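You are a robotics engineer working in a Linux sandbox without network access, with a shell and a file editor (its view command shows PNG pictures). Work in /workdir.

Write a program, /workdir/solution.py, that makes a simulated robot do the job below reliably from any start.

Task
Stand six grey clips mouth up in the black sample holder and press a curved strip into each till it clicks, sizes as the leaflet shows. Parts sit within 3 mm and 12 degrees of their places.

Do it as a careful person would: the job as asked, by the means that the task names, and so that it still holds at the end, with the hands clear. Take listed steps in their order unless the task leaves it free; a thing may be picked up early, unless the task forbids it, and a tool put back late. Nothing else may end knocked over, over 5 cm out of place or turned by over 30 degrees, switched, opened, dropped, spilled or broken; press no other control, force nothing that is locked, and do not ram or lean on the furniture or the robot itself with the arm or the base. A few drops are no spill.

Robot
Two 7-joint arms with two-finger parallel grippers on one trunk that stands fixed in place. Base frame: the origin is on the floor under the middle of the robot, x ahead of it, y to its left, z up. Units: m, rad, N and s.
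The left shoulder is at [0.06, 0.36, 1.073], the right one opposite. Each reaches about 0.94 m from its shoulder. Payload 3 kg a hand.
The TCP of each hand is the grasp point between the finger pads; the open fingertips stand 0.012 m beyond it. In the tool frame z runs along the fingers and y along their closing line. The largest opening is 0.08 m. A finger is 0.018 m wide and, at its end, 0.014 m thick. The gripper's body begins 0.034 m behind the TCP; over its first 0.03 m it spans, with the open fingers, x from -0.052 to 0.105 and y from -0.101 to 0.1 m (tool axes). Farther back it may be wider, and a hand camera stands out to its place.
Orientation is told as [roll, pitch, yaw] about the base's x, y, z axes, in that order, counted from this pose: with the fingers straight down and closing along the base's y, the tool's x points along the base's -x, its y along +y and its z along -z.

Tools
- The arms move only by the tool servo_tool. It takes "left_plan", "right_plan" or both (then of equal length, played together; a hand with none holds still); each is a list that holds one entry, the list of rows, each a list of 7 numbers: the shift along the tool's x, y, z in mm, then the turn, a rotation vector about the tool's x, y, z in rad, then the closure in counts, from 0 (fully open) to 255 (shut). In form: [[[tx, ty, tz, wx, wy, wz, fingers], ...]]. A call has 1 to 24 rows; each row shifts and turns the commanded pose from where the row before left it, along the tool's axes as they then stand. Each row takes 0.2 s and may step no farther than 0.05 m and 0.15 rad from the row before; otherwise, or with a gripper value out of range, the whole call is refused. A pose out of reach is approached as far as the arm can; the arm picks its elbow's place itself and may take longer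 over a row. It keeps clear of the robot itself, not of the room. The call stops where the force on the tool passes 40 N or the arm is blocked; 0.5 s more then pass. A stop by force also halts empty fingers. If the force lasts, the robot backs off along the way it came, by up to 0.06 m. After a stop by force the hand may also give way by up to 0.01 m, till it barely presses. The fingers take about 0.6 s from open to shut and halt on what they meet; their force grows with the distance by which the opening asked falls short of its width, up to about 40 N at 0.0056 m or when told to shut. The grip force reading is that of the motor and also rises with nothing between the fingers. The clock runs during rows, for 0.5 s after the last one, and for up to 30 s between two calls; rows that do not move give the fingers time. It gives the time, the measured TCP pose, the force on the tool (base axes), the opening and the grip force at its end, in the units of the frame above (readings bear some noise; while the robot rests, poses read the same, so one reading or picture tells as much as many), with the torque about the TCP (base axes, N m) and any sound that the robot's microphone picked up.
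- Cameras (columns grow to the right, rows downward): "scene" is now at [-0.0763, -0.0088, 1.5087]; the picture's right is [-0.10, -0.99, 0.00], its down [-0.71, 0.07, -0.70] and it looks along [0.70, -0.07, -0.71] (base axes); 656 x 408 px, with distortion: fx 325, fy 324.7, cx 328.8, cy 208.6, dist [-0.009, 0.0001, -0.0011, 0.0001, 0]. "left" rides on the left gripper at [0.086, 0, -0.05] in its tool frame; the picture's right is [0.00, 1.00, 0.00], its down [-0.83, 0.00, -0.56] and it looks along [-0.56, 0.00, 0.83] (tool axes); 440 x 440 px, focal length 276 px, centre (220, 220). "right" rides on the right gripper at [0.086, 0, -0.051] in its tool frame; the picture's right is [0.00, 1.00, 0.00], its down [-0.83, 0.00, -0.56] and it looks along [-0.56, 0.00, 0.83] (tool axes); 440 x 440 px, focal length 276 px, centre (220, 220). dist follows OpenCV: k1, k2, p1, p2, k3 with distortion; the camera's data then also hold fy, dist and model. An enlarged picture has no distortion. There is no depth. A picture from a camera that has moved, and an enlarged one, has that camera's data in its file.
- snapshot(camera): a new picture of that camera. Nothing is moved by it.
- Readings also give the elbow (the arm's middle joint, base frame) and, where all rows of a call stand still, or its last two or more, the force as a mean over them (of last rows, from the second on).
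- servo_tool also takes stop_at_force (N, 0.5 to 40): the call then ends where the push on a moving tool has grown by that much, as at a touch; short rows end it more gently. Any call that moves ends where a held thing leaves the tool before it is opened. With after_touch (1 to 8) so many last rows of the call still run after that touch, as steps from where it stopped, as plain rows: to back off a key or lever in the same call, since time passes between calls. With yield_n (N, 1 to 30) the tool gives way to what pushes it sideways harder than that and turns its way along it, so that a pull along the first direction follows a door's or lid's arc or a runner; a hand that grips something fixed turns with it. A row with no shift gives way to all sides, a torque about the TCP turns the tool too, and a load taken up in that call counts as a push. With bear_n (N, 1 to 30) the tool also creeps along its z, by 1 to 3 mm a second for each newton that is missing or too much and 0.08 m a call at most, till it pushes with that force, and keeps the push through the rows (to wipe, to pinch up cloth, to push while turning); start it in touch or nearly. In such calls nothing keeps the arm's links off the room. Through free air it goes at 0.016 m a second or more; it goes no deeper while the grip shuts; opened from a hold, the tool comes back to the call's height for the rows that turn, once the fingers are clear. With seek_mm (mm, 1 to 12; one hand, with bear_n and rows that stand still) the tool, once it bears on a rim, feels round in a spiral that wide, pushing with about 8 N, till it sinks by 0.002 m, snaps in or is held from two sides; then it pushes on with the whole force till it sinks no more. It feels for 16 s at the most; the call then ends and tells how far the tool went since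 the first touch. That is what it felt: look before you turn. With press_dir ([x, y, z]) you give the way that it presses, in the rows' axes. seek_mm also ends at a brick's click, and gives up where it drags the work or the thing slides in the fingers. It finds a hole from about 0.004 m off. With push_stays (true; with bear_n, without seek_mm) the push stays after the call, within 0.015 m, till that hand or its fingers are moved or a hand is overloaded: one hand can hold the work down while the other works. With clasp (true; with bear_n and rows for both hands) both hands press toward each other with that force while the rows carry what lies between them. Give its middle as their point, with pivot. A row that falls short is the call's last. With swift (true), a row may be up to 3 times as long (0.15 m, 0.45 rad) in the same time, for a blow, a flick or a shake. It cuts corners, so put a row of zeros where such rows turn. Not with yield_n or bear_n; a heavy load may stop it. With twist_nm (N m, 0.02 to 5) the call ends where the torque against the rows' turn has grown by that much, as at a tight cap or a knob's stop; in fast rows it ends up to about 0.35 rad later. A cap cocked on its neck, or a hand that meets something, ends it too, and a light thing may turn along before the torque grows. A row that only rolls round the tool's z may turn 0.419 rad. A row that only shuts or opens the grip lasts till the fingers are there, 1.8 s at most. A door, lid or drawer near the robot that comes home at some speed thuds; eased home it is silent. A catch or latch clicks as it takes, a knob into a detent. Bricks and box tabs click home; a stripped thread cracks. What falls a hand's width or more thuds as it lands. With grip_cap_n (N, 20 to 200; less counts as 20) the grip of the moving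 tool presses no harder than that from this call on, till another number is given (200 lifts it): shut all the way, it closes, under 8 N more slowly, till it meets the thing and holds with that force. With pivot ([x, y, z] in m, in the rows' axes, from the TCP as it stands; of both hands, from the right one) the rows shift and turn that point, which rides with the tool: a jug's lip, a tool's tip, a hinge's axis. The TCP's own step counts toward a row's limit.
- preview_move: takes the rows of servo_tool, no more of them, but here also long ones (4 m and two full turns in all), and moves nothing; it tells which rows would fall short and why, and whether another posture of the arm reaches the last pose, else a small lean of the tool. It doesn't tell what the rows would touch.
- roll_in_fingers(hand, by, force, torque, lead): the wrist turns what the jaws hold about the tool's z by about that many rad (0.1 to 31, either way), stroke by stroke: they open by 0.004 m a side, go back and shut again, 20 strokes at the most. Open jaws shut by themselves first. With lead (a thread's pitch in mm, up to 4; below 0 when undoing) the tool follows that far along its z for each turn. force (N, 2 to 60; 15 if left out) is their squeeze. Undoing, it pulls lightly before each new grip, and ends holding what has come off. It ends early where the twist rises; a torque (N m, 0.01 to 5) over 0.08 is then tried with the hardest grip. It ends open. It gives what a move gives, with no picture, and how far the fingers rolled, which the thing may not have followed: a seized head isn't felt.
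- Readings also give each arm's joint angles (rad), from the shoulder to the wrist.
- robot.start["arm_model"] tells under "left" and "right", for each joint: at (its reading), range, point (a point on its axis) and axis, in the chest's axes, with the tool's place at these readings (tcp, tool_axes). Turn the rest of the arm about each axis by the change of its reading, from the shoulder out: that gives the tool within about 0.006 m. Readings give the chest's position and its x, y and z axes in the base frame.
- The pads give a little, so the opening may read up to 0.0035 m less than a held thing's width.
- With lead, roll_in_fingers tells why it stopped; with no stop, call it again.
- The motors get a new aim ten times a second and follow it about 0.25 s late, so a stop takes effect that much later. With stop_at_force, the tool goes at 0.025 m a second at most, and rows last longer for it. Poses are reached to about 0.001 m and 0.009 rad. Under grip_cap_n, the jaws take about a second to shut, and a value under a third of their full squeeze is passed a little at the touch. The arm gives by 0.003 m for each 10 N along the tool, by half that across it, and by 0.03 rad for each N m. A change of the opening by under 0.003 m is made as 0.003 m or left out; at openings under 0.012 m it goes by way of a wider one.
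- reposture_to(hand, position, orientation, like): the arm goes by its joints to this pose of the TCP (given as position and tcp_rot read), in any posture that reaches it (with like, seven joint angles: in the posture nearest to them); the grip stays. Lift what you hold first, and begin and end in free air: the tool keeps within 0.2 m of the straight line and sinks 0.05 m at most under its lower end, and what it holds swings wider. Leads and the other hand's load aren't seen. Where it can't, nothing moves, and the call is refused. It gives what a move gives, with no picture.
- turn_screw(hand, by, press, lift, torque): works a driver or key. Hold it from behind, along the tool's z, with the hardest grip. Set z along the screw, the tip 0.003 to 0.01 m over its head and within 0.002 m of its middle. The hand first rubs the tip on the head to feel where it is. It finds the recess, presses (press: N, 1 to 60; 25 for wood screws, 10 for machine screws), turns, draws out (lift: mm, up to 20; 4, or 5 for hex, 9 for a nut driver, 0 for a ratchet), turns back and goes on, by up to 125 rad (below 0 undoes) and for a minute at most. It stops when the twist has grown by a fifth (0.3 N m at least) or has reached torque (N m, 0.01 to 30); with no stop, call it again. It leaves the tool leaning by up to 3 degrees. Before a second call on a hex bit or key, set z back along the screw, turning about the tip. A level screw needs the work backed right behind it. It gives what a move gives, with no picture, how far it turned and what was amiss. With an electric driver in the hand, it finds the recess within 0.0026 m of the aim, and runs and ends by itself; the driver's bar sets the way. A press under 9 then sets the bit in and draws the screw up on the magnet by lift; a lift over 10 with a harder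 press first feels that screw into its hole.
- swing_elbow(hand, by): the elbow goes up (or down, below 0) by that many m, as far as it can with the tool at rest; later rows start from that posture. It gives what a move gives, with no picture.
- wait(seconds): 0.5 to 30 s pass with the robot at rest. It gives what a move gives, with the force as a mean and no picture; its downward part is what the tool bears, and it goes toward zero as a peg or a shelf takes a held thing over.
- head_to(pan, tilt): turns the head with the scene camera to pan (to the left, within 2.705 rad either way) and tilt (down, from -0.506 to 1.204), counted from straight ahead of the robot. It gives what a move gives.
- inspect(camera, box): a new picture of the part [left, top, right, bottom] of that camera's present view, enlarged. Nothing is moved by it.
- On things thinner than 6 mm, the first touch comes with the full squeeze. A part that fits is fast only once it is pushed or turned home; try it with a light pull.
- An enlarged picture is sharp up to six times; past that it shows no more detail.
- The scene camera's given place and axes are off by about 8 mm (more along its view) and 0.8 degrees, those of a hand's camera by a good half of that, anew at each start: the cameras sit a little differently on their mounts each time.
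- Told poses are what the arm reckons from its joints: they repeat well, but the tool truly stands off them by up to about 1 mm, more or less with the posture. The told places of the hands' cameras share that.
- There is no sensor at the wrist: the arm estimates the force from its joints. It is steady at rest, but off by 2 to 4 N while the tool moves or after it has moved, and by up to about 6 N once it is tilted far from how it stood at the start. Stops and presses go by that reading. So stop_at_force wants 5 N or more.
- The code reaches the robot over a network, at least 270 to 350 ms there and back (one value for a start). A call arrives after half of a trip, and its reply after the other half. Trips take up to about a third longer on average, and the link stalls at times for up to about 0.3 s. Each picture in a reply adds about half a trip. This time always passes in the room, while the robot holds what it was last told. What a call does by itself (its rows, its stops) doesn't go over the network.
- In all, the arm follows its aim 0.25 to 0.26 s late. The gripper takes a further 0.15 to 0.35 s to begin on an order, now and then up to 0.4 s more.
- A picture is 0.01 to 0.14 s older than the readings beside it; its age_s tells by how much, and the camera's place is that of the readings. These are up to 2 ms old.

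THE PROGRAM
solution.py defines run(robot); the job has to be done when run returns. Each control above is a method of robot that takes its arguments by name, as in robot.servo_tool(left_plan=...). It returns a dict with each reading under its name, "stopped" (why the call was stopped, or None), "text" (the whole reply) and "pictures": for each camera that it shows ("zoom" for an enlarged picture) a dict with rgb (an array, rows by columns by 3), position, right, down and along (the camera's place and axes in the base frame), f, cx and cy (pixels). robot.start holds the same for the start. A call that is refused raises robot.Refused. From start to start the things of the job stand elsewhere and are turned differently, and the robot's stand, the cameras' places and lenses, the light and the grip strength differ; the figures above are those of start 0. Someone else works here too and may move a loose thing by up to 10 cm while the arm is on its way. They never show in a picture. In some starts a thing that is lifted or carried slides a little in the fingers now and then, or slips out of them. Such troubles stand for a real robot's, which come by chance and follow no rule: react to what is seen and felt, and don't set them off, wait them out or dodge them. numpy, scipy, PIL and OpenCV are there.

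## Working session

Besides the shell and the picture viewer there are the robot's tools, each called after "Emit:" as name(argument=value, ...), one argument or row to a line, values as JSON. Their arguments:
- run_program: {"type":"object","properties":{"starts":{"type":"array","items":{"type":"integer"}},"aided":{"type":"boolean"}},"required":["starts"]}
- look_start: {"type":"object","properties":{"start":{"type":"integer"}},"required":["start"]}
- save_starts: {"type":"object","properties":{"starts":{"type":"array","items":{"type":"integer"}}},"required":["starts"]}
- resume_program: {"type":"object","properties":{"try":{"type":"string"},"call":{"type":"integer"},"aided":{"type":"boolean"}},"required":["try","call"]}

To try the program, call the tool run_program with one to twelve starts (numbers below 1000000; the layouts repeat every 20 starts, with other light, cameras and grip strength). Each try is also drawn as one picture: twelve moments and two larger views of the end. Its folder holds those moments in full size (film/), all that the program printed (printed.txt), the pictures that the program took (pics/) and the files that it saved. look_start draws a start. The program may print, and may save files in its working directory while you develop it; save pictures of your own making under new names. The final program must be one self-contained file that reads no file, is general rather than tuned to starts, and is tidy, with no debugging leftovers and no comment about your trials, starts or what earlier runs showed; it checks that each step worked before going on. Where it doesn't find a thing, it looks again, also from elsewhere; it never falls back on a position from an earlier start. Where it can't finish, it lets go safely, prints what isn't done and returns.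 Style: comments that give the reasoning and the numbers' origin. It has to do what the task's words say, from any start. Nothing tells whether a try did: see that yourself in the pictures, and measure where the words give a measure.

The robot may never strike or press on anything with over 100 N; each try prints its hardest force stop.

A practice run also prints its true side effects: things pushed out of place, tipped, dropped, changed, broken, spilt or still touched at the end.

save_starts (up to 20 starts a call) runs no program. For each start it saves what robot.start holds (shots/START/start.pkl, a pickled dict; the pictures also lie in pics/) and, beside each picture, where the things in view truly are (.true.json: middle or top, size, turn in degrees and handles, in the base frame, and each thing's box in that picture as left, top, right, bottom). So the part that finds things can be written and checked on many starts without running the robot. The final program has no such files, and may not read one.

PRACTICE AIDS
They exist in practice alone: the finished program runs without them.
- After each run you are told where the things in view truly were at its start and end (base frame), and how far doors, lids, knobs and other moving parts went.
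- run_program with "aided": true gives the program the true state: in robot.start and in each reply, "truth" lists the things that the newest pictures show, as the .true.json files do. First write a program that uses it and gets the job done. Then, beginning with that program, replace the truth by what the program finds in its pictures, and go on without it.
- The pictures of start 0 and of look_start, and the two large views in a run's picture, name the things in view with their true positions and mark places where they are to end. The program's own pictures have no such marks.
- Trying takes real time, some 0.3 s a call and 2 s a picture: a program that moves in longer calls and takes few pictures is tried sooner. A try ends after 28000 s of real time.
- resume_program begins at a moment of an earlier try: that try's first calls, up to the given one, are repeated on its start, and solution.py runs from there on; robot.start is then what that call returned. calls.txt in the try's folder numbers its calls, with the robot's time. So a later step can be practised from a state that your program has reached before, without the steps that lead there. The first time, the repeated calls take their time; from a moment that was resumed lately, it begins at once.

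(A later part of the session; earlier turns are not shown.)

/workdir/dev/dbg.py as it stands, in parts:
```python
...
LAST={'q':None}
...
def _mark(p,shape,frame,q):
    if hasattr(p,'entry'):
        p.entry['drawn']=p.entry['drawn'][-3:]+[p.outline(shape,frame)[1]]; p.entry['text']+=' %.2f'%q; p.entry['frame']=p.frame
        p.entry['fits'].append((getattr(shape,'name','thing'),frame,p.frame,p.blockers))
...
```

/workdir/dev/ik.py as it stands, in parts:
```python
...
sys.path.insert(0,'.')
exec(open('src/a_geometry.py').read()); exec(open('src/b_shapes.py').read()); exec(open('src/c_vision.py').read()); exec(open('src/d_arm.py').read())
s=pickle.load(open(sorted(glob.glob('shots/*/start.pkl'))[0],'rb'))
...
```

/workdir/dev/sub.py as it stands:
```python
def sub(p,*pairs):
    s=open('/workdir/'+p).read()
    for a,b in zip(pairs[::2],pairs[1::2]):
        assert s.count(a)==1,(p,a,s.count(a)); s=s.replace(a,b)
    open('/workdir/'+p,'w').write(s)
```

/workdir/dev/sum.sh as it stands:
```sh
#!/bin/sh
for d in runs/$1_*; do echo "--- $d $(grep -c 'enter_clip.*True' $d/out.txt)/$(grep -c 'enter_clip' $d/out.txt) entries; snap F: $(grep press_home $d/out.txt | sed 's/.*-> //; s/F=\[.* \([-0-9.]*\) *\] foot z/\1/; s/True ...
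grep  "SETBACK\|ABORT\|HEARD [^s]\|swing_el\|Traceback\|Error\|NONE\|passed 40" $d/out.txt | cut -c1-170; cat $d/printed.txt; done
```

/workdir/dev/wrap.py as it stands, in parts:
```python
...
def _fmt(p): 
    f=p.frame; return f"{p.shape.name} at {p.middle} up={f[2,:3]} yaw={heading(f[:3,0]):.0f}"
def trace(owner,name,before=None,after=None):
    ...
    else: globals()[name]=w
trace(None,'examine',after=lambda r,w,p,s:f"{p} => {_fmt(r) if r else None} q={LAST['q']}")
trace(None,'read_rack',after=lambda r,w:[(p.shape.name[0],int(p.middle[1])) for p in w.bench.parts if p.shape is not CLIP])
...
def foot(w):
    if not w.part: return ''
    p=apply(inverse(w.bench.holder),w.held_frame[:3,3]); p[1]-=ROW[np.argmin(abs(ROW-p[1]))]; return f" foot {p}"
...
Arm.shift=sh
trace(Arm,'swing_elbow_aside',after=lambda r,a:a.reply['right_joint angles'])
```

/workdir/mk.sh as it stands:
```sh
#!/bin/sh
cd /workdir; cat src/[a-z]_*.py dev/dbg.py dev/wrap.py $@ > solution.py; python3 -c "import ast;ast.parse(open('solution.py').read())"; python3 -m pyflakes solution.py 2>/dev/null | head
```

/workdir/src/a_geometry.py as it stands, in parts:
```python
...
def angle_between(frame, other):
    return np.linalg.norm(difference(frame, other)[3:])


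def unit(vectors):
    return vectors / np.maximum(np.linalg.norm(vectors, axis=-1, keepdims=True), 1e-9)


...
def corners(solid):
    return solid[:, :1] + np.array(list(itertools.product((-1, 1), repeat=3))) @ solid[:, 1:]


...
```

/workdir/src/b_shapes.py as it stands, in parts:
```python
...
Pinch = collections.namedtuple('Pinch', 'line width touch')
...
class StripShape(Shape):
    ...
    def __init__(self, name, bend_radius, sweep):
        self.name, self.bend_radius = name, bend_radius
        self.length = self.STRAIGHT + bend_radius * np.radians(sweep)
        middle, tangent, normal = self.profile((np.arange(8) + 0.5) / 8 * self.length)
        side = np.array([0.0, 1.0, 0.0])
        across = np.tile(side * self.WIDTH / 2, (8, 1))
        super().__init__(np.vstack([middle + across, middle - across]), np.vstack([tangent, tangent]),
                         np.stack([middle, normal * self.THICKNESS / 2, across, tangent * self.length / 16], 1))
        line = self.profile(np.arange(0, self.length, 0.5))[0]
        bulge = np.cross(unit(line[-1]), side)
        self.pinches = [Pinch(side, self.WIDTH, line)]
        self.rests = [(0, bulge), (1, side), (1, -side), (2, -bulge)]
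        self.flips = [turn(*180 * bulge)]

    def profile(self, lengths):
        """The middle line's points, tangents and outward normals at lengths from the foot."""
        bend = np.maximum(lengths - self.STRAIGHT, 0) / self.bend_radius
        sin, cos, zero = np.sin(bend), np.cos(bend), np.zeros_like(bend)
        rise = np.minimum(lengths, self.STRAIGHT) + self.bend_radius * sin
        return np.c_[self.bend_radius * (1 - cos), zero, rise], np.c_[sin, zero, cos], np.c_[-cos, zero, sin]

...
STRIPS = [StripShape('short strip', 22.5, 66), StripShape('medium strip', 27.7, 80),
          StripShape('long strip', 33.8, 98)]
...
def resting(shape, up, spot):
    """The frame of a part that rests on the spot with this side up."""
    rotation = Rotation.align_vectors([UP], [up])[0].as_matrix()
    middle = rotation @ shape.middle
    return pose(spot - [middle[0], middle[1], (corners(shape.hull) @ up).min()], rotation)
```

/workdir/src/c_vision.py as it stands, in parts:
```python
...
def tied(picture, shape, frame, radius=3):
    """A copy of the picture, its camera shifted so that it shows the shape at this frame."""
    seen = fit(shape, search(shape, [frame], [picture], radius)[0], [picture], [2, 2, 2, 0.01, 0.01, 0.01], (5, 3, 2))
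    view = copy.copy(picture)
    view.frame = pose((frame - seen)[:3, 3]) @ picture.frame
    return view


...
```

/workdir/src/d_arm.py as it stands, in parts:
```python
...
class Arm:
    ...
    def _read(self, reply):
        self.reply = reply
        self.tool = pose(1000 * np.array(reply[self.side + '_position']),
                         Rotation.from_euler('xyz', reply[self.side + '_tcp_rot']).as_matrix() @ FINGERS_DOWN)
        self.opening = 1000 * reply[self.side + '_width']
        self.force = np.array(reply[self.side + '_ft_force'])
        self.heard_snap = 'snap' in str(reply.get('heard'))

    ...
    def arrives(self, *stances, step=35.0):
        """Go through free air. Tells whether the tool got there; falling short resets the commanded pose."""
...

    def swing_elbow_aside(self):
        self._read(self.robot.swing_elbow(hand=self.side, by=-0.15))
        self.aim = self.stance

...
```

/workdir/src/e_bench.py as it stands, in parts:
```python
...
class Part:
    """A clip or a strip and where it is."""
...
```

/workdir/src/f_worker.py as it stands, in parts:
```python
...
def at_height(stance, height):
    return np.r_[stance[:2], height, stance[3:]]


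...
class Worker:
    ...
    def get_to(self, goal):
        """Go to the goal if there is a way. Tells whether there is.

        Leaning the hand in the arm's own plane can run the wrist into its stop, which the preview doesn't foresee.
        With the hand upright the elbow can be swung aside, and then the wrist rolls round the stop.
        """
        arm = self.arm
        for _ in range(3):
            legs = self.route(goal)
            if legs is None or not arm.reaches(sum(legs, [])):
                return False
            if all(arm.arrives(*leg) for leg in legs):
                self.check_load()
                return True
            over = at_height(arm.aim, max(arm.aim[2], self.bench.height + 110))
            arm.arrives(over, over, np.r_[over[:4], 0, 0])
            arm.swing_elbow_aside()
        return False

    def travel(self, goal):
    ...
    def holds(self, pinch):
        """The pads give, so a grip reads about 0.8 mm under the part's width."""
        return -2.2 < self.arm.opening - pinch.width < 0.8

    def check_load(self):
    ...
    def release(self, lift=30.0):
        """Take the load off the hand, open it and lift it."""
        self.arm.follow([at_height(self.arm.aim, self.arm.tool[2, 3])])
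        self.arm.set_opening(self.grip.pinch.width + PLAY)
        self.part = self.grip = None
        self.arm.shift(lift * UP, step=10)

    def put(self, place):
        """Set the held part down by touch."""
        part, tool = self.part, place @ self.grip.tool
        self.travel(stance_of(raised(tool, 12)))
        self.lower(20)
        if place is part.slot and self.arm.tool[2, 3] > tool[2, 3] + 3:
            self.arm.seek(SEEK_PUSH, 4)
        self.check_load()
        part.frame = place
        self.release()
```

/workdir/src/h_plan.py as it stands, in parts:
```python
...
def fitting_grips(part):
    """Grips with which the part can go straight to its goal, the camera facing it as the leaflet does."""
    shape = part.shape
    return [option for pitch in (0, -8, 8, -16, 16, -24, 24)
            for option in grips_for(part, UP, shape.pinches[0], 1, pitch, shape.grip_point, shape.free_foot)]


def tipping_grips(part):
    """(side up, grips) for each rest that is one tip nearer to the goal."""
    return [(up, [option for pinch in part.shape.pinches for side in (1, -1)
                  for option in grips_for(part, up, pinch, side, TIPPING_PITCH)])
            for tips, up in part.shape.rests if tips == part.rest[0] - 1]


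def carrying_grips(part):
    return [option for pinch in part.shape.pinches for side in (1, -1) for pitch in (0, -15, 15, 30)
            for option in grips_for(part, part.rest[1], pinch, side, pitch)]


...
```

```bash
cd /workdir && awk '$1>270 && $1<440' runs/030_start3/out.txt | grep -v "STOP\|align\|feel_foot\|lower" | cut -c1-220; echo; awk '$1>340 && $1<420' runs/030_start0/out.txt | grep  "SETB\|OFF\|examine\|next_m\|grey" | cut -c1-220;  echo; awk '$1>205 && $1<320' runs/030_start5/out.txt | grep  "SETB\|OFF\|examine\|next_m\|grey" | cut -c1-220
```

```text
 277.2 pick -> q=0.8 [ 799.29 -238.62  747.22] w=13.4 dev [-0.24  0.    0.24  0.    0.06  0.  ] j [-0.298, 1.051, 0.55, 1.473, -0.829, 0.553, -2.7] (0.1s)
 282.4 SETBACK the right arm was stopped: stopped in row 21 (right hand): the held thing left the tool; the commanded pose is now the measured one q 0.8
 285.3 == STEP clip 4
 288.0 grey_patches -> 3 (0.2s)
 298.6 examine -> [ 764.15 -188.25  745.27] => clip at [ 762.51 -188.08  747.22] up=[-0.  0. -1.] yaw=176 q=0.76/198 rival 166 n=2 (5.4s)
 298.6 next_move -> clip at [636.73  43.15 747.22] up=[-0.  0.  1.] yaw=-107 slack 1.5: w=14.4 pick [636.73  43.15 760.52 -17.29  -0.     0.  ] to GOAL (0.0s)
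 316.3 pick -> q=0.87 [636.59  42.97 747.22] w=13.4 dev [-0.14  0.   -0.18  0.    0.02  0.  ] j [0.574, 0.885, 0.042, 1.524, -0.054, 0.735, 0.944] (0.1s)
 326.6 hover moved by [ 0.15  0.41  0.01  0.19 -0.03 -0.05] free fit [ 0.    0.02 -0.02] q 0.86 F [ 1.  -0.1  0.6] w 13.4
 337.5 seen_fitted -> True clip 4 q=0.88 [-0.37  0.03  0.   -0.36 -0.05 -0.19] (0.0s)
 337.5 == STEP clip 5
 337.5 next_move -> clip at [ 762.51 -188.08  747.22] up=[-0.  0. -1.] yaw=176 slack 0.0: w=4.4 pick [ 755.82 -187.62  758.47  175.99   44.     -0.  ] to [ 631.03 -256.1   754.16    0.12  -46.     -0.  ] (0.2s)
 354.9 pick -> q=0.74 [ 762.12 -186.39  747.22] w=3.8 dev [0.27 0.   0.35 0.   0.12 0.  ] j [0.23, 0.885, -0.049, 1.592, -2.042, 0.18, -0.871] (0.1s)
 372.3 == STEP clip 5
 372.3 next_move -> clip at [ 642.29 -256.07  747.47] up=[1. 0. 0.] yaw=-180 slack 0.0: w=4.4 pick [ 649.58 -256.06  755.02    0.12   44.      0.  ] to [ 634.74 -256.09  754.51    0.12  -46.      0.  ] (0.1s)
 386.2 pick -> q=0.79 [ 643.07 -256.46  747.47] w=3.8 dev [0.38 0.   0.41 0.   0.14 0.  ] j [-0.396, 1.424, 1.033, 1.044, -0.78, 1.88, 0.504] (0.1s)
 398.1 == STEP clip 5
 398.1 unreachable [ 710. -190.  870.    0.    0.    0.]
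 398.1 unreachable [ 713. -190.  870.    0.   -8.   -0.]
 398.1 unreachable [ 707. -190.  870.    0.    8.    0.]
 398.1 unreachable [ 711. -190.  870.    0.  -16.   -0.]
 398.1 next_move -> clip at [ 642.29 -256.07  747.22] up=[0. 0. 1.] yaw=-180 slack 0.0: w=14.4 pick [ 642.29 -255.26  761.8   -89.88   16.     -0.  ] to GOAL (0.1s)
 398.1 unreachable [ 642. -255.  797.  -90.   16.   -0.]
 398.1 SETBACK there is no free way for the hand q 0.79
 403.1 == STEP clip 5
 406.1 grey_patches -> 1 (0.3s)
 416.7 examine -> [ 642.61 -257.25  745.27] => clip at [ 642.45 -256.25  747.22] up=[ 0. -0.  1.] yaw=-180 q=0.72/141 rival 139 n=2 (4.0s)
 416.7 next_move -> clip at [ 642.45 -256.25  747.22] up=[ 0. -0.  1.] yaw=-180 slack 1.5: w=14.4 pick [ 642.45 -256.25  760.52  -89.6     0.     -0.  ] to GOAL (0.0s)
 436.8 pick -> q=0.85 [ 641.86 -256.16  747.22] w=13.4 dev [ 0.09  0.   -0.99  0.   -0.04  0.  ] j [-0.017, 0.637, 0.183, 2.025, -0.237, 0.503, 1.901] (0.1s)

 347.5 SETBACK the right arm was stopped: stopped in row 10 (right hand): the held thing left the tool; the commanded pose is now the measured one q 0.87
 353.4 grey_patches -> 2 (0.2s)
 365.0 examine -> [ 645.45 -176.03  744.35] => clip at [ 646.77 -174.95  741.55] up=[0. 1. 0.] yaw=-73 q=0.73/175 rival -76 n=2 (3.3s)
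 365.0 next_move -> clip at [ 646.77 -174.95  741.55] up=[0. 1. 0.] yaw=-73 slack 1.5: w=14.4 pick [ 655.38 -172.32  752.8    17.      0.     -0.  ] to [ 583.1  -181.05  752.8   180.22    0.      0.  ] (0.2s)
 396.0 next_move -> clip at [ 592.1  -181.01  741.55] up=[0. 1. 0.] yaw=90 slack 1.5: w=14.4 pick [ 599.32 -180.99  753.35    0.22   44.      0.  ] to [ 580.31 -181.06  753.52    0.22  -46.     -0.  ] (0.1s)

 212.6 SETBACK the right arm was stopped: stopped in row 3 (right hand): the held thing left the tool; the commanded pose is now the measured one q 0.79
 218.4 grey_patches -> 1 (0.2s)
 229.3 examine -> [509.72  -6.57 744.68] => clip at [509.28  -9.41 746.63] up=[0. 0. 1.] yaw=-99 q=0.75/189 rival 75 n=2 (5.3s)
 229.3 next_move -> clip at [ 573.81 -157.71  754.63] up=[-0. -0.  1.] yaw=78 slack 1.5: w=14.4 pick [ 573.81 -157.71  767.93  168.48    0.      0.  ] to GOAL (0.0s)
 270.5 next_move -> clip at [509.28  -9.41 746.63] up=[0. 0. 1.] yaw=-99 slack 0.0: w=14.4 pick [509.28  -9.41 759.93  -8.69  -0.    -0.  ] to GOAL (0.0s)
 299.3 next_move -> clip at [619.   -87.25 746.63] up=[0. 0. 1.] yaw=-73 slack 0.0: w=14.4 pick [619.   -87.25 759.93  17.13  -0.    -0.  ] to GOAL (0.0s)
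```

```bash
cd /workdir/dev && python3 - <<'EOF'
from sub import sub
sub('src/b_shapes.py','''        line = self.profile(np.arange(0, self.length, 0.5))[0]
        bulge = np.cross(unit(line[-1]), side)
        self.pinches = [Pinch(side, self.WIDTH, line)]
''','''        line = self.profile(np.linspace(0, self.length, int(2 * self.length)))[0]
        chord, bulge = line[-1], np.cross(unit(line[-1]), side)
        # By its edges; or, once it has fallen on an edge, from end to end or by the faces of its foot.
        self.pinches = [Pinch(side, self.WIDTH, line),
                        Pinch(unit(chord), np.linalg.norm(chord), chord / 2 + np.outer(np.linspace(-3.6, 3.6, 16), side)),
                        Pinch(np.array([1.0, 0, 0]), self.THICKNESS, np.mgrid[0:1, -3:4, 0.5:12].reshape(3, -1).T)]
''')
sub('src/f_worker.py','''            over = at_height(arm.aim, max(arm.aim[2], self.bench.height + 110))
            arm.arrives(over, over, np.r_[over[:4], 0, 0])
            arm.swing_elbow_aside()
        return False
''','''            self.straighten(elbow_rise=-150)
        return False

    def straighten(self, elbow_rise):
        """Lift the hand clear of everything, set it upright, and swing the elbow."""
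        over = at_height(self.arm.aim, max(self.arm.aim[2], self.bench.height + 110))
        self.arm.arrives(over, over, np.r_[over[:4], 0, 0])
        self.arm.swing_elbow(elbow_rise)
''','''        """The pads give, so a grip reads about 0.8 mm under the part's width."""
        return -2.2 < self.arm.opening - pinch.width < 0.8
''','''        """The pads give, so a grip reads about 0.8 mm under the part's width, and up to 3.5 mm on a point."""
        return max(pinch.width - 3.5, pinch.width / 2 - 0.5) < self.arm.opening < pinch.width + 1.2
''','''        part.frame = place
        self.release()
''','''        part.frame = place
        self.release()
        self.straighten(elbow_rise=400)  # the posture from which most can be reached
''')
sub('src/d_arm.py','''    def swing_elbow_aside(self):
        self._read(self.robot.swing_elbow(hand=self.side, by=-0.15))
''','''    def swing_elbow(self, rise):
        self._read(self.robot.swing_elbow(hand=self.side, by=rise / 1000))
''')
sub('dev/wrap.py',"trace(Arm,'swing_elbow_aside',after=lambda r,a:a.reply['right_joint angles'])","trace(Arm,'swing_elbow',after=lambda r,a,h:(h,a.reply['right_joint angles']))",
"""trace(None,'examine',after=lambda r,w,p,s:f"{p} => {_fmt(r) if r else None} q={LAST['q']}")""",
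"""trace(None,'examine',after=lambda r,w,p,s:f"{p} => {_fmt(r) if r else None} q={LAST.get('m')}")
_mp=match_parts
def match_parts(bench,shapes,pictures,spot,leaning):
    r=_mp(bench,shapes,pictures,spot,leaning)
    if r:
        m=max(r,key=lambda m:m.evidence); LAST['m']='%.2f/%.0f rival %.0f n=%d%s'%(m.support,m.evidence,max([o.evidence for o in r if angle_between(o.frame,m.frame)>30 or o.shape is not m.shape],default=0),len(pictures),' lean'*leaning)
        for p in pictures: _mark(tied(p,m.shape,m.frame),m.shape,m.frame,m.support)
    else: LAST['m']='nothing n=%d'%len(pictures)
    return r""")
sub('dev/sum.sh','swing_el','swing_el.*-150')
EOF
cd ..; sed -n 1,45p src/h_plan.py >/dev/null; cat > dev/p_strip.py <<'EOF'
import glob
for f in sorted(glob.glob('src/[a-z]_*.py')): exec(open(f).read())
np.set_printoptions(precision=2,suppress=True,linewidth=200)
for s in STRIPS:
    print(s.name,[ (round(p.width,1),len(p.touch)) for p in s.pinches], (corners(s.hull)@s.pinches[1].line).min(),(corners(s.hull)@s.pinches[1].line).max())
    for tips,up in s.rests:
        m=Part(s,resting(s,up,np.zeros(3)))
        print('  rest',tips,up,'fit',len(fitting_grips(m)),'tip',[(len(o),{round(g.pinch.width) for _,g in o}) for _,o in tipping_grips(m)],'carry',{round(g.pinch.width) for _,g in carrying_grips(m)})
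EOF
python3 dev/p_strip.py
```

```text
short strip [(7.4, 75), (np.float64(35.2), 16), (1.2, 84)] -0.2276261100643411 35.63147038218134
  rest 0 [-0.93  0.    0.38] fit 42 tip [] carry {7}
  rest 1 [0. 1. 0.] fit 0 tip [(0, set())] carry {1, 35}
  rest 1 [-0. -1. -0.] fit 0 tip [(0, set())] carry {1, 35}
  rest 2 [ 0.93 -0.   -0.38] fit 0 tip [(0, set()), (0, set())] carry {35, 7}
medium strip [(7.4, 101), (np.float64(45.5), 16), (1.2, 84)] -0.3020970252080089 46.00185294991169
  rest 0 [-0.86  0.    0.5 ] fit 310 tip [] carry {7}
  rest 1 [0. 1. 0.] fit 0 tip [(0, set())] carry {1, 45}
  rest 1 [-0. -1. -0.] fit 0 tip [(0, set())] carry {1, 45}
  rest 2 [ 0.86 -0.   -0.5 ] fit 0 tip [(3, {45}), (3, {45})] carry {45, 7}
long strip [(7.4, 139), (np.float64(59.6), 16), (1.2, 84)] -0.3877327888553775 60.26958704398081
  rest 0 [-0.76  0.    0.65] fit 756 tip [] carry {7}
  rest 1 [0. 1. 0.] fit 0 tip [(0, set())] carry {1, 60}
  rest 1 [-0. -1. -0.] fit 0 tip [(0, set())] carry {1, 60}
  rest 2 [ 0.76 -0.   -0.65] fit 0 tip [(8, {60}), (8, {60})] carry {60, 7}
```

```bash
cd /workdir; wc -l src/*; cat mk.sh; cat src/a_geometry.py src/b_shapes.py
```

```text
  147 src/a_geometry.py
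  153 src/b_shapes.py
  223 src/c_vision.py
  169 src/d_arm.py
  189 src/e_bench.py
  162 src/f_worker.py
  141 src/g_survey.py
  125 src/h_plan.py
  238 src/i_job.py
 1547 total
#!/bin/sh
cd /workdir; cat src/[a-z]_*.py dev/dbg.py dev/wrap.py $@ > solution.py; python3 -c "import ast;ast.parse(open('solution.py').read())"; python3 -m pyflakes solution.py 2>/dev/null | head
import collections
import copy
import heapq
import itertools

import cv2
import numpy as np
from scipy.spatial.transform import Rotation

UP = np.array([0.0, 0.0, 1.0])


class Setback(Exception):
    """A step has not worked. It may work after a fresh look."""


# ---------------------------------------------------------------------------
# Poses: 4 x 4 matrices
# ---------------------------------------------------------------------------

def pose(position=(0, 0, 0), rotation=np.eye(3)):
    frame = np.eye(4)
    frame[:3, :3], frame[:3, 3] = rotation, position
    return frame


def turn(x=0.0, y=0.0, z=0.0):
    """The rotation matrix of a rotation vector in degrees."""
    return cv2.Rodrigues(np.radians(np.array([x, y, z], float)))[0]


def inverse(frame):
    return pose(-frame[:3, 3] @ frame[:3, :3], frame[:3, :3].T)


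def apply(frame, points):
    return np.asarray(points, float) @ frame[:3, :3].T + frame[:3, 3]


def nudged(frame, change):
    """The frame shifted along and turned about its own axes by six numbers."""
    return frame @ pose(change[:3], turn(*change[3:]))


def turned(frame, pivot, angles):
    """The frame turned about a point by a rotation vector, both in its own axes."""
    return frame @ pose(pivot, turn(*angles)) @ pose(-pivot)


def raised(frame, height):
    return pose(height * UP) @ frame


def difference(frame, other):
    """The six numbers that nudge frame onto other."""
    change = inverse(frame) @ other
    return np.r_[change[:3, 3], Rotation.from_matrix(change[:3, :3]).as_rotvec(degrees=True)]


def angle_between(frame, other):
    return np.linalg.norm(difference(frame, other)[3:])


def unit(vectors):
    return vectors / np.maximum(np.linalg.norm(vectors, axis=-1, keepdims=True), 1e-9)


def heading(vector):
    return np.degrees(np.arctan2(vector[1], vector[0]))


def wrapped(angle):
    return (angle + 180) % 360 - 180


def robust_solve(residuals, start, spread, noise, rounds=3):
    """Gauss-Newton with Cauchy weights. The unknowns are tied to zero by their spread."""
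    values, spread = np.array(start, float), np.asarray(spread, float)
    steps = np.eye(len(values)) * 0.01
    for _ in range(rounds):
        errors = residuals(values)
        slopes = np.column_stack([(residuals(values + step) - errors) / 0.01 for step in steps])
        scale = max(noise, 1.5 * np.median(abs(errors)))
        weighted = slopes.T / (scale ** 2 + errors ** 2)
        values -= np.linalg.solve(weighted @ slopes + np.diag(spread ** -2),
                                  weighted @ errors + values / spread ** 2)
    return values


# ---------------------------------------------------------------------------
# Solids: arrays of boxes, each box as its middle and three half edges
# ---------------------------------------------------------------------------

def boxes(*spans):
    """The solid of boxes that span (x0, x1, y0, y1, z0, z1)."""
    limits = np.array(spans, float).reshape(-1, 3, 2)
    halves = abs(limits[..., 1] - limits[..., 0]) / 2
    return np.concatenate([limits.mean(2)[:, None], halves[:, :, None] * np.eye(3)], axis=1)


NOTHING = boxes()


def placed(frame, solid):
    moved = solid @ frame[:3, :3].T
    moved[:, 0] += frame[:3, 3]
    return moved


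def grown(solid, margin):
    return np.concatenate([solid[:, :1], solid[:, 1:] + margin * unit(solid[:, 1:])], axis=1)


def corners(solid):
    return solid[:, :1] + np.array(list(itertools.product((-1, 1), repeat=3))) @ solid[:, 1:]


def box_coordinates(points, solid):
    """Each point in each box's own measure, which runs from -1 to 1 inside the box. The axes are [xyz, box, point]."""
    scaled = (solid[:, 1:] / (solid[:, 1:] ** 2).sum(2, keepdims=True)).transpose(1, 0, 2)
    return scaled @ points.T - (scaled * solid[:, 0]).sum(2, keepdims=True)


def inside(points, solid):
    return (abs(box_coordinates(points, solid)) < 1).all(0).any(0)


def in_sight(points, eye, solid):
    """Which points are seen from the eye past the solid (the slab test)."""
    start = box_coordinates(points, solid).astype(np.float32)
    slowness = 1 / (box_coordinates(eye[None], solid).astype(np.float32) - start + np.float32(1e-9))
    centre, half = -start * slowness, abs(slowness)
    crossed = np.minimum((centre + half).min(0), 1) - np.maximum((centre - half).max(0), 0)
    return crossed.max(0, initial=0) * np.linalg.norm(eye - points, axis=1) < 0.03


def clearance(one, other, enough=12.0):
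    """The least gap between two solids, up to enough, by their separating axes; it errs on the low side."""
    apart = abs(one[:, None, 0] - other[:, 0]) - abs(one[:, None, 1:]).sum(2) - abs(other[:, 1:]).sum(1)
    near, close = np.nonzero(apart.max(2) < enough)
    a, b = one[near], other[close]
    crossed = np.cross(a[:, 1:, None], b[:, None, 1:]).reshape(-1, 9, 3)
    axes = unit(np.concatenate([a[:, 1:], b[:, 1:], crossed], axis=1))
    spans = abs(np.concatenate([a[:, :1] - b[:, :1], a[:, 1:], b[:, 1:]], axis=1) @ axes.transpose(0, 2, 1))
    return (spans[:, 0] - spans[:, 1:].sum(1)).max(1).min(initial=enough)


# ---------------------------------------------------------------------------
# The things' shapes, measured in enlarged pictures from several sides
# ---------------------------------------------------------------------------

# A way to grip a part: the closing line, the width, and points (one per square mm) that the pads can press on.
Pinch = collections.namedtuple('Pinch', 'line width touch')


class Shape:
    """Points and tangents along a thing's edges, and the solid that it fills."""

    def __init__(self, points, tangents, solid=NOTHING):
        self.points, self.tangents, self.solid, self.hull = points, tangents, solid, solid
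        self.middle = (points.min(0) + points.max(0)) / 2
        self.radius = np.linalg.norm(points - self.middle, axis=1).max()

    def edges(self, eye):
        seen = in_sight(self.points, eye, self.solid)
        return self.points[seen], self.tangents[seen]


def along_lines(lines, spacing):
    """Points and tangents along the (start, end) lines."""
    points, tangents = [], []
    for start, end in np.array(lines, float):
        count = max(1, int(np.linalg.norm(end - start) / spacing))
        points.append(start + np.outer((np.arange(count) + 0.5) / count, end - start))
        tangents.append(np.tile(unit(end - start), (count, 1)))
    return np.vstack(points), np.vstack(tangents)


def box_edges(spacing, *spans):
    """Points, tangents and solid of boxes put together. An edge has one or three quarters round it filled."""
    solid, signs = boxes(*spans), list(itertools.product((-1, 1), repeat=2))
    lines = []
    for box, axis, (a, b) in itertools.product(solid, range(3), signs):
        half, second, third = np.roll(box[1:], axis, axis=0)
        lines.append(box[0] + a * second + b * third + [-half, half])
    points, tangents = along_lines(lines, spacing)
    filled = sum(inside(points + 0.07 * (a * np.roll(tangents, 1, 1) + b * np.roll(tangents, 2, 1)), solid)
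                 for a, b in signs)
    return points[filled % 2 == 1], tangents[filled % 2 == 1], solid


def mirrored(*spans):
    return [span for x0, x1, *rest in spans for span in ((x0, x1, *rest), (-x1, -x0, *rest))]


class ClipShape(Shape):
    """The origin is under the foot, x runs along the clip, z up to its mouth; the slotted face looks to -y.

    Like a strip it has: pinches, the first being the one to fit it with; for that, the tool's grip_point on it,
    the free_foot that the fingers must leave bare and the twist (degrees) by which it may turn between the pads;
    its rests, as (tips still needed, side up); and flips, the turns after which it looks nearly the same.
    """

    name, size = 'clip', np.array([14.4, 4.4, 13.9])
    grip_point, free_foot, twist = np.array([0, 0, 13.5]), 7.3, 20
    rests = [(0, UP), *[(1, side * axis) for axis in np.eye(3)[:2] for side in (-1, 1)], (2, -UP)]
    flips = [turn(y=quarters) @ turn(z=half) for quarters in range(0, 360, 90) for half in (0, 180)][1:]

    def __init__(self):
        super().__init__(*box_edges(
            0.5,
            *mirrored((5.87, 7.2, -2.2, 2.2, 0, 13.9),           # end posts
                      (3.85, 4.6, -1.72, 1.72, 0.46, 13.26),     # guides of the strip
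                      (4.6, 5.87, -1.63, 1.63, 0.09, 1.35),      # bridges between them
                      (4.6, 5.87, -1.63, 1.63, 12.38, 13.64),
                      (2.17, 3.85, -1.72, -0.95, 1.85, 11.87)),  # outer ribs
            (-1.23, 1.23, -1.72, -0.95, 1.85, 11.87),            # middle rib
            (-3.85, 3.85, -1.72, -0.95, 11.87, 13.11),           # bars over and under the slots
            (-3.85, 3.85, -1.72, -0.95, 1.37, 1.85),
            (-3.85, 3.85, -1.72, 1.72, 0.57, 1.37),              # floor
            (-3.85, 3.85, 0.95, 1.72, 4.62, 9.68)))              # band across the back
        self.hull = boxes((-7.2, 7.2, -2.2, 2.2, 0, 13.9))
        cells = np.mgrid[-6.5:7, -1.5:2, 0.45:13.9].reshape(3, -1).T
        self.pinches = [Pinch(-axis, width, np.unique(cells + np.outer((self.middle - cells) @ axis, axis), axis=0))
                        for axis, width in zip(np.eye(3), self.size)]


class StripShape(Shape):
    """A straight foot and an arc. The origin is at the foot's end, z runs up it, the arc bends to +x."""

    WIDTH, THICKNESS, STRAIGHT, BEVEL = 7.4, 1.2, 12.0, 0.3
    grip_point, free_foot, twist = np.array([2.2, 0, 22.0]), 15.8, 0

    def __init__(self, name, bend_radius, sweep):
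        self.name, self.bend_radius = name, bend_radius
        self.length = self.STRAIGHT + bend_radius * np.radians(sweep)
        middle, tangent, normal = self.profile((np.arange(8) + 0.5) / 8 * self.length)
        side = np.array([0.0, 1.0, 0.0])
        across = np.tile(side * self.WIDTH / 2, (8, 1))
        super().__init__(np.vstack([middle + across, middle - across]), np.vstack([tangent, tangent]),
                         np.stack([middle, normal * self.THICKNESS / 2, across, tangent * self.length / 16], 1))
        line = self.profile(np.linspace(0, self.length, int(2 * self.length)))[0]
        chord, bulge = line[-1], np.cross(unit(line[-1]), side)
        # By its edges; or, once it has fallen on an edge, from end to end or by the faces of its foot.
        self.pinches = [Pinch(side, self.WIDTH, line),
                        Pinch(unit(chord), np.linalg.norm(chord), chord / 2 + np.outer(np.linspace(-3.6, 3.6, 16), side)),
                        Pinch(np.array([1.0, 0, 0]), self.THICKNESS, np.mgrid[0:1, -3:4, 0.5:12].reshape(3, -1).T)]
        self.rests = [(0, bulge), (1, side), (1, -side), (2, -bulge)]
        self.flips = [turn(*180 * bulge)]

    def profile(self, lengths):
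        """The middle line's points, tangents and outward normals at lengths from the foot."""
        bend = np.maximum(lengths - self.STRAIGHT, 0) / self.bend_radius
        sin, cos, zero = np.sin(bend), np.cos(bend), np.zeros_like(bend)
        rise = np.minimum(lengths, self.STRAIGHT) + self.bend_radius * sin
        return np.c_[self.bend_radius * (1 - cos), zero, rise], np.c_[sin, zero, cos], np.c_[-cos, zero, sin]

    def edges(self, eye):
        """The outline from the eye: the outermost corners of each cross section and of both ends."""
        half_width, half_thick, across = self.WIDTH / 2, self.THICKNESS / 2, np.array([0.0, 1.0, 0.0])
        middle, tangent, normal = self.profile(np.arange(0.6, self.length - 0.5, 0.5))
        corners = np.array([(a * (half_width - cut), b * (half_thick - self.BEVEL + cut))
                            for a in (-1, 1) for b in (-1, 1) for cut in (0, self.BEVEL)])
        section = corners[None, :, :1] * across + corners[None, :, 1:] * normal[:, None]
        sideways = np.einsum('ijk,ik->ij', section, np.cross(tangent, eye - middle))
        rows = np.arange(len(middle))
        points = [middle + section[rows, pick(sideways, axis=1)] for pick in (np.argmin, np.argmax)]
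        tangents = [tangent, tangent]
        for end, way, face, outward in zip(*self.profile(np.array([0, self.length])), (-1, 1)):
            side = -np.sign((eye - end) @ face) * np.sign((eye - end) @ way * outward)
            points.append(end + side * half_thick * face + np.outer(np.linspace(-2.8, 2.8, 16), across))
            tangents.append(np.tile(across, (16, 1)))
        return np.vstack(points), np.vstack(tangents)


CLIP = ClipShape()
STRIPS = [StripShape('short strip', 22.5, 66), StripShape('medium strip', 27.7, 80),
          StripShape('long strip', 33.8, 98)]
SHAPES = [CLIP, *STRIPS]

# Holder and racks: the origin is on top of the plate amid the row of six, y runs along the row.
ROW = 90.0 - 36.0 * np.arange(6)
HOLDER_HEIGHT, RACK_HEIGHT, SOCKET_HEIGHT = 8.0, 6.0, 5.8
SOCKETS = [(-5.6, 5.6, y - 10.6, y + 10.6, 0, SOCKET_HEIGHT) for y in ROW]
SOCKET = Shape(*box_edges(0.7, (-5.6, 5.6, -10.6, 10.6, 0, SOCKET_HEIGHT)))
HOLDER = Shape(*box_edges(2.0, (-25.5, 19.5, -116, 116, -HOLDER_HEIGHT, 0), *SOCKETS,
                          (-12, 12, 116, 139, -HOLDER_HEIGHT, -4), (-12, 12, -139, -116, -HOLDER_HEIGHT, -4)))
HOLDER.hull = np.vstack([HOLDER.solid, boxes((-4.7, 4.7, 124, 134, -4, 0), (-4.7, 4.7, -134, -124, -4, 0))])
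CLIP_RACK = Shape(*box_edges(2.0, (-12, 12, -108, 108, -RACK_HEIGHT, 0), *SOCKETS))
STRIP_RACK = Shape(*box_edges(2.0, (-14, 14, -108.5, 108.5, -RACK_HEIGHT, 0),
                              *[(-4, 4, y - 7.3, y + 7.3, 0, 7) for y in ROW]))


def resting(shape, up, spot):
    """The frame of a part that rests on the spot with this side up."""
    rotation = Rotation.align_vectors([UP], [up])[0].as_matrix()
    middle = rotation @ shape.middle
    return pose(spot - [middle[0], middle[1], (corners(shape.hull) @ up).min()], rotation)
```

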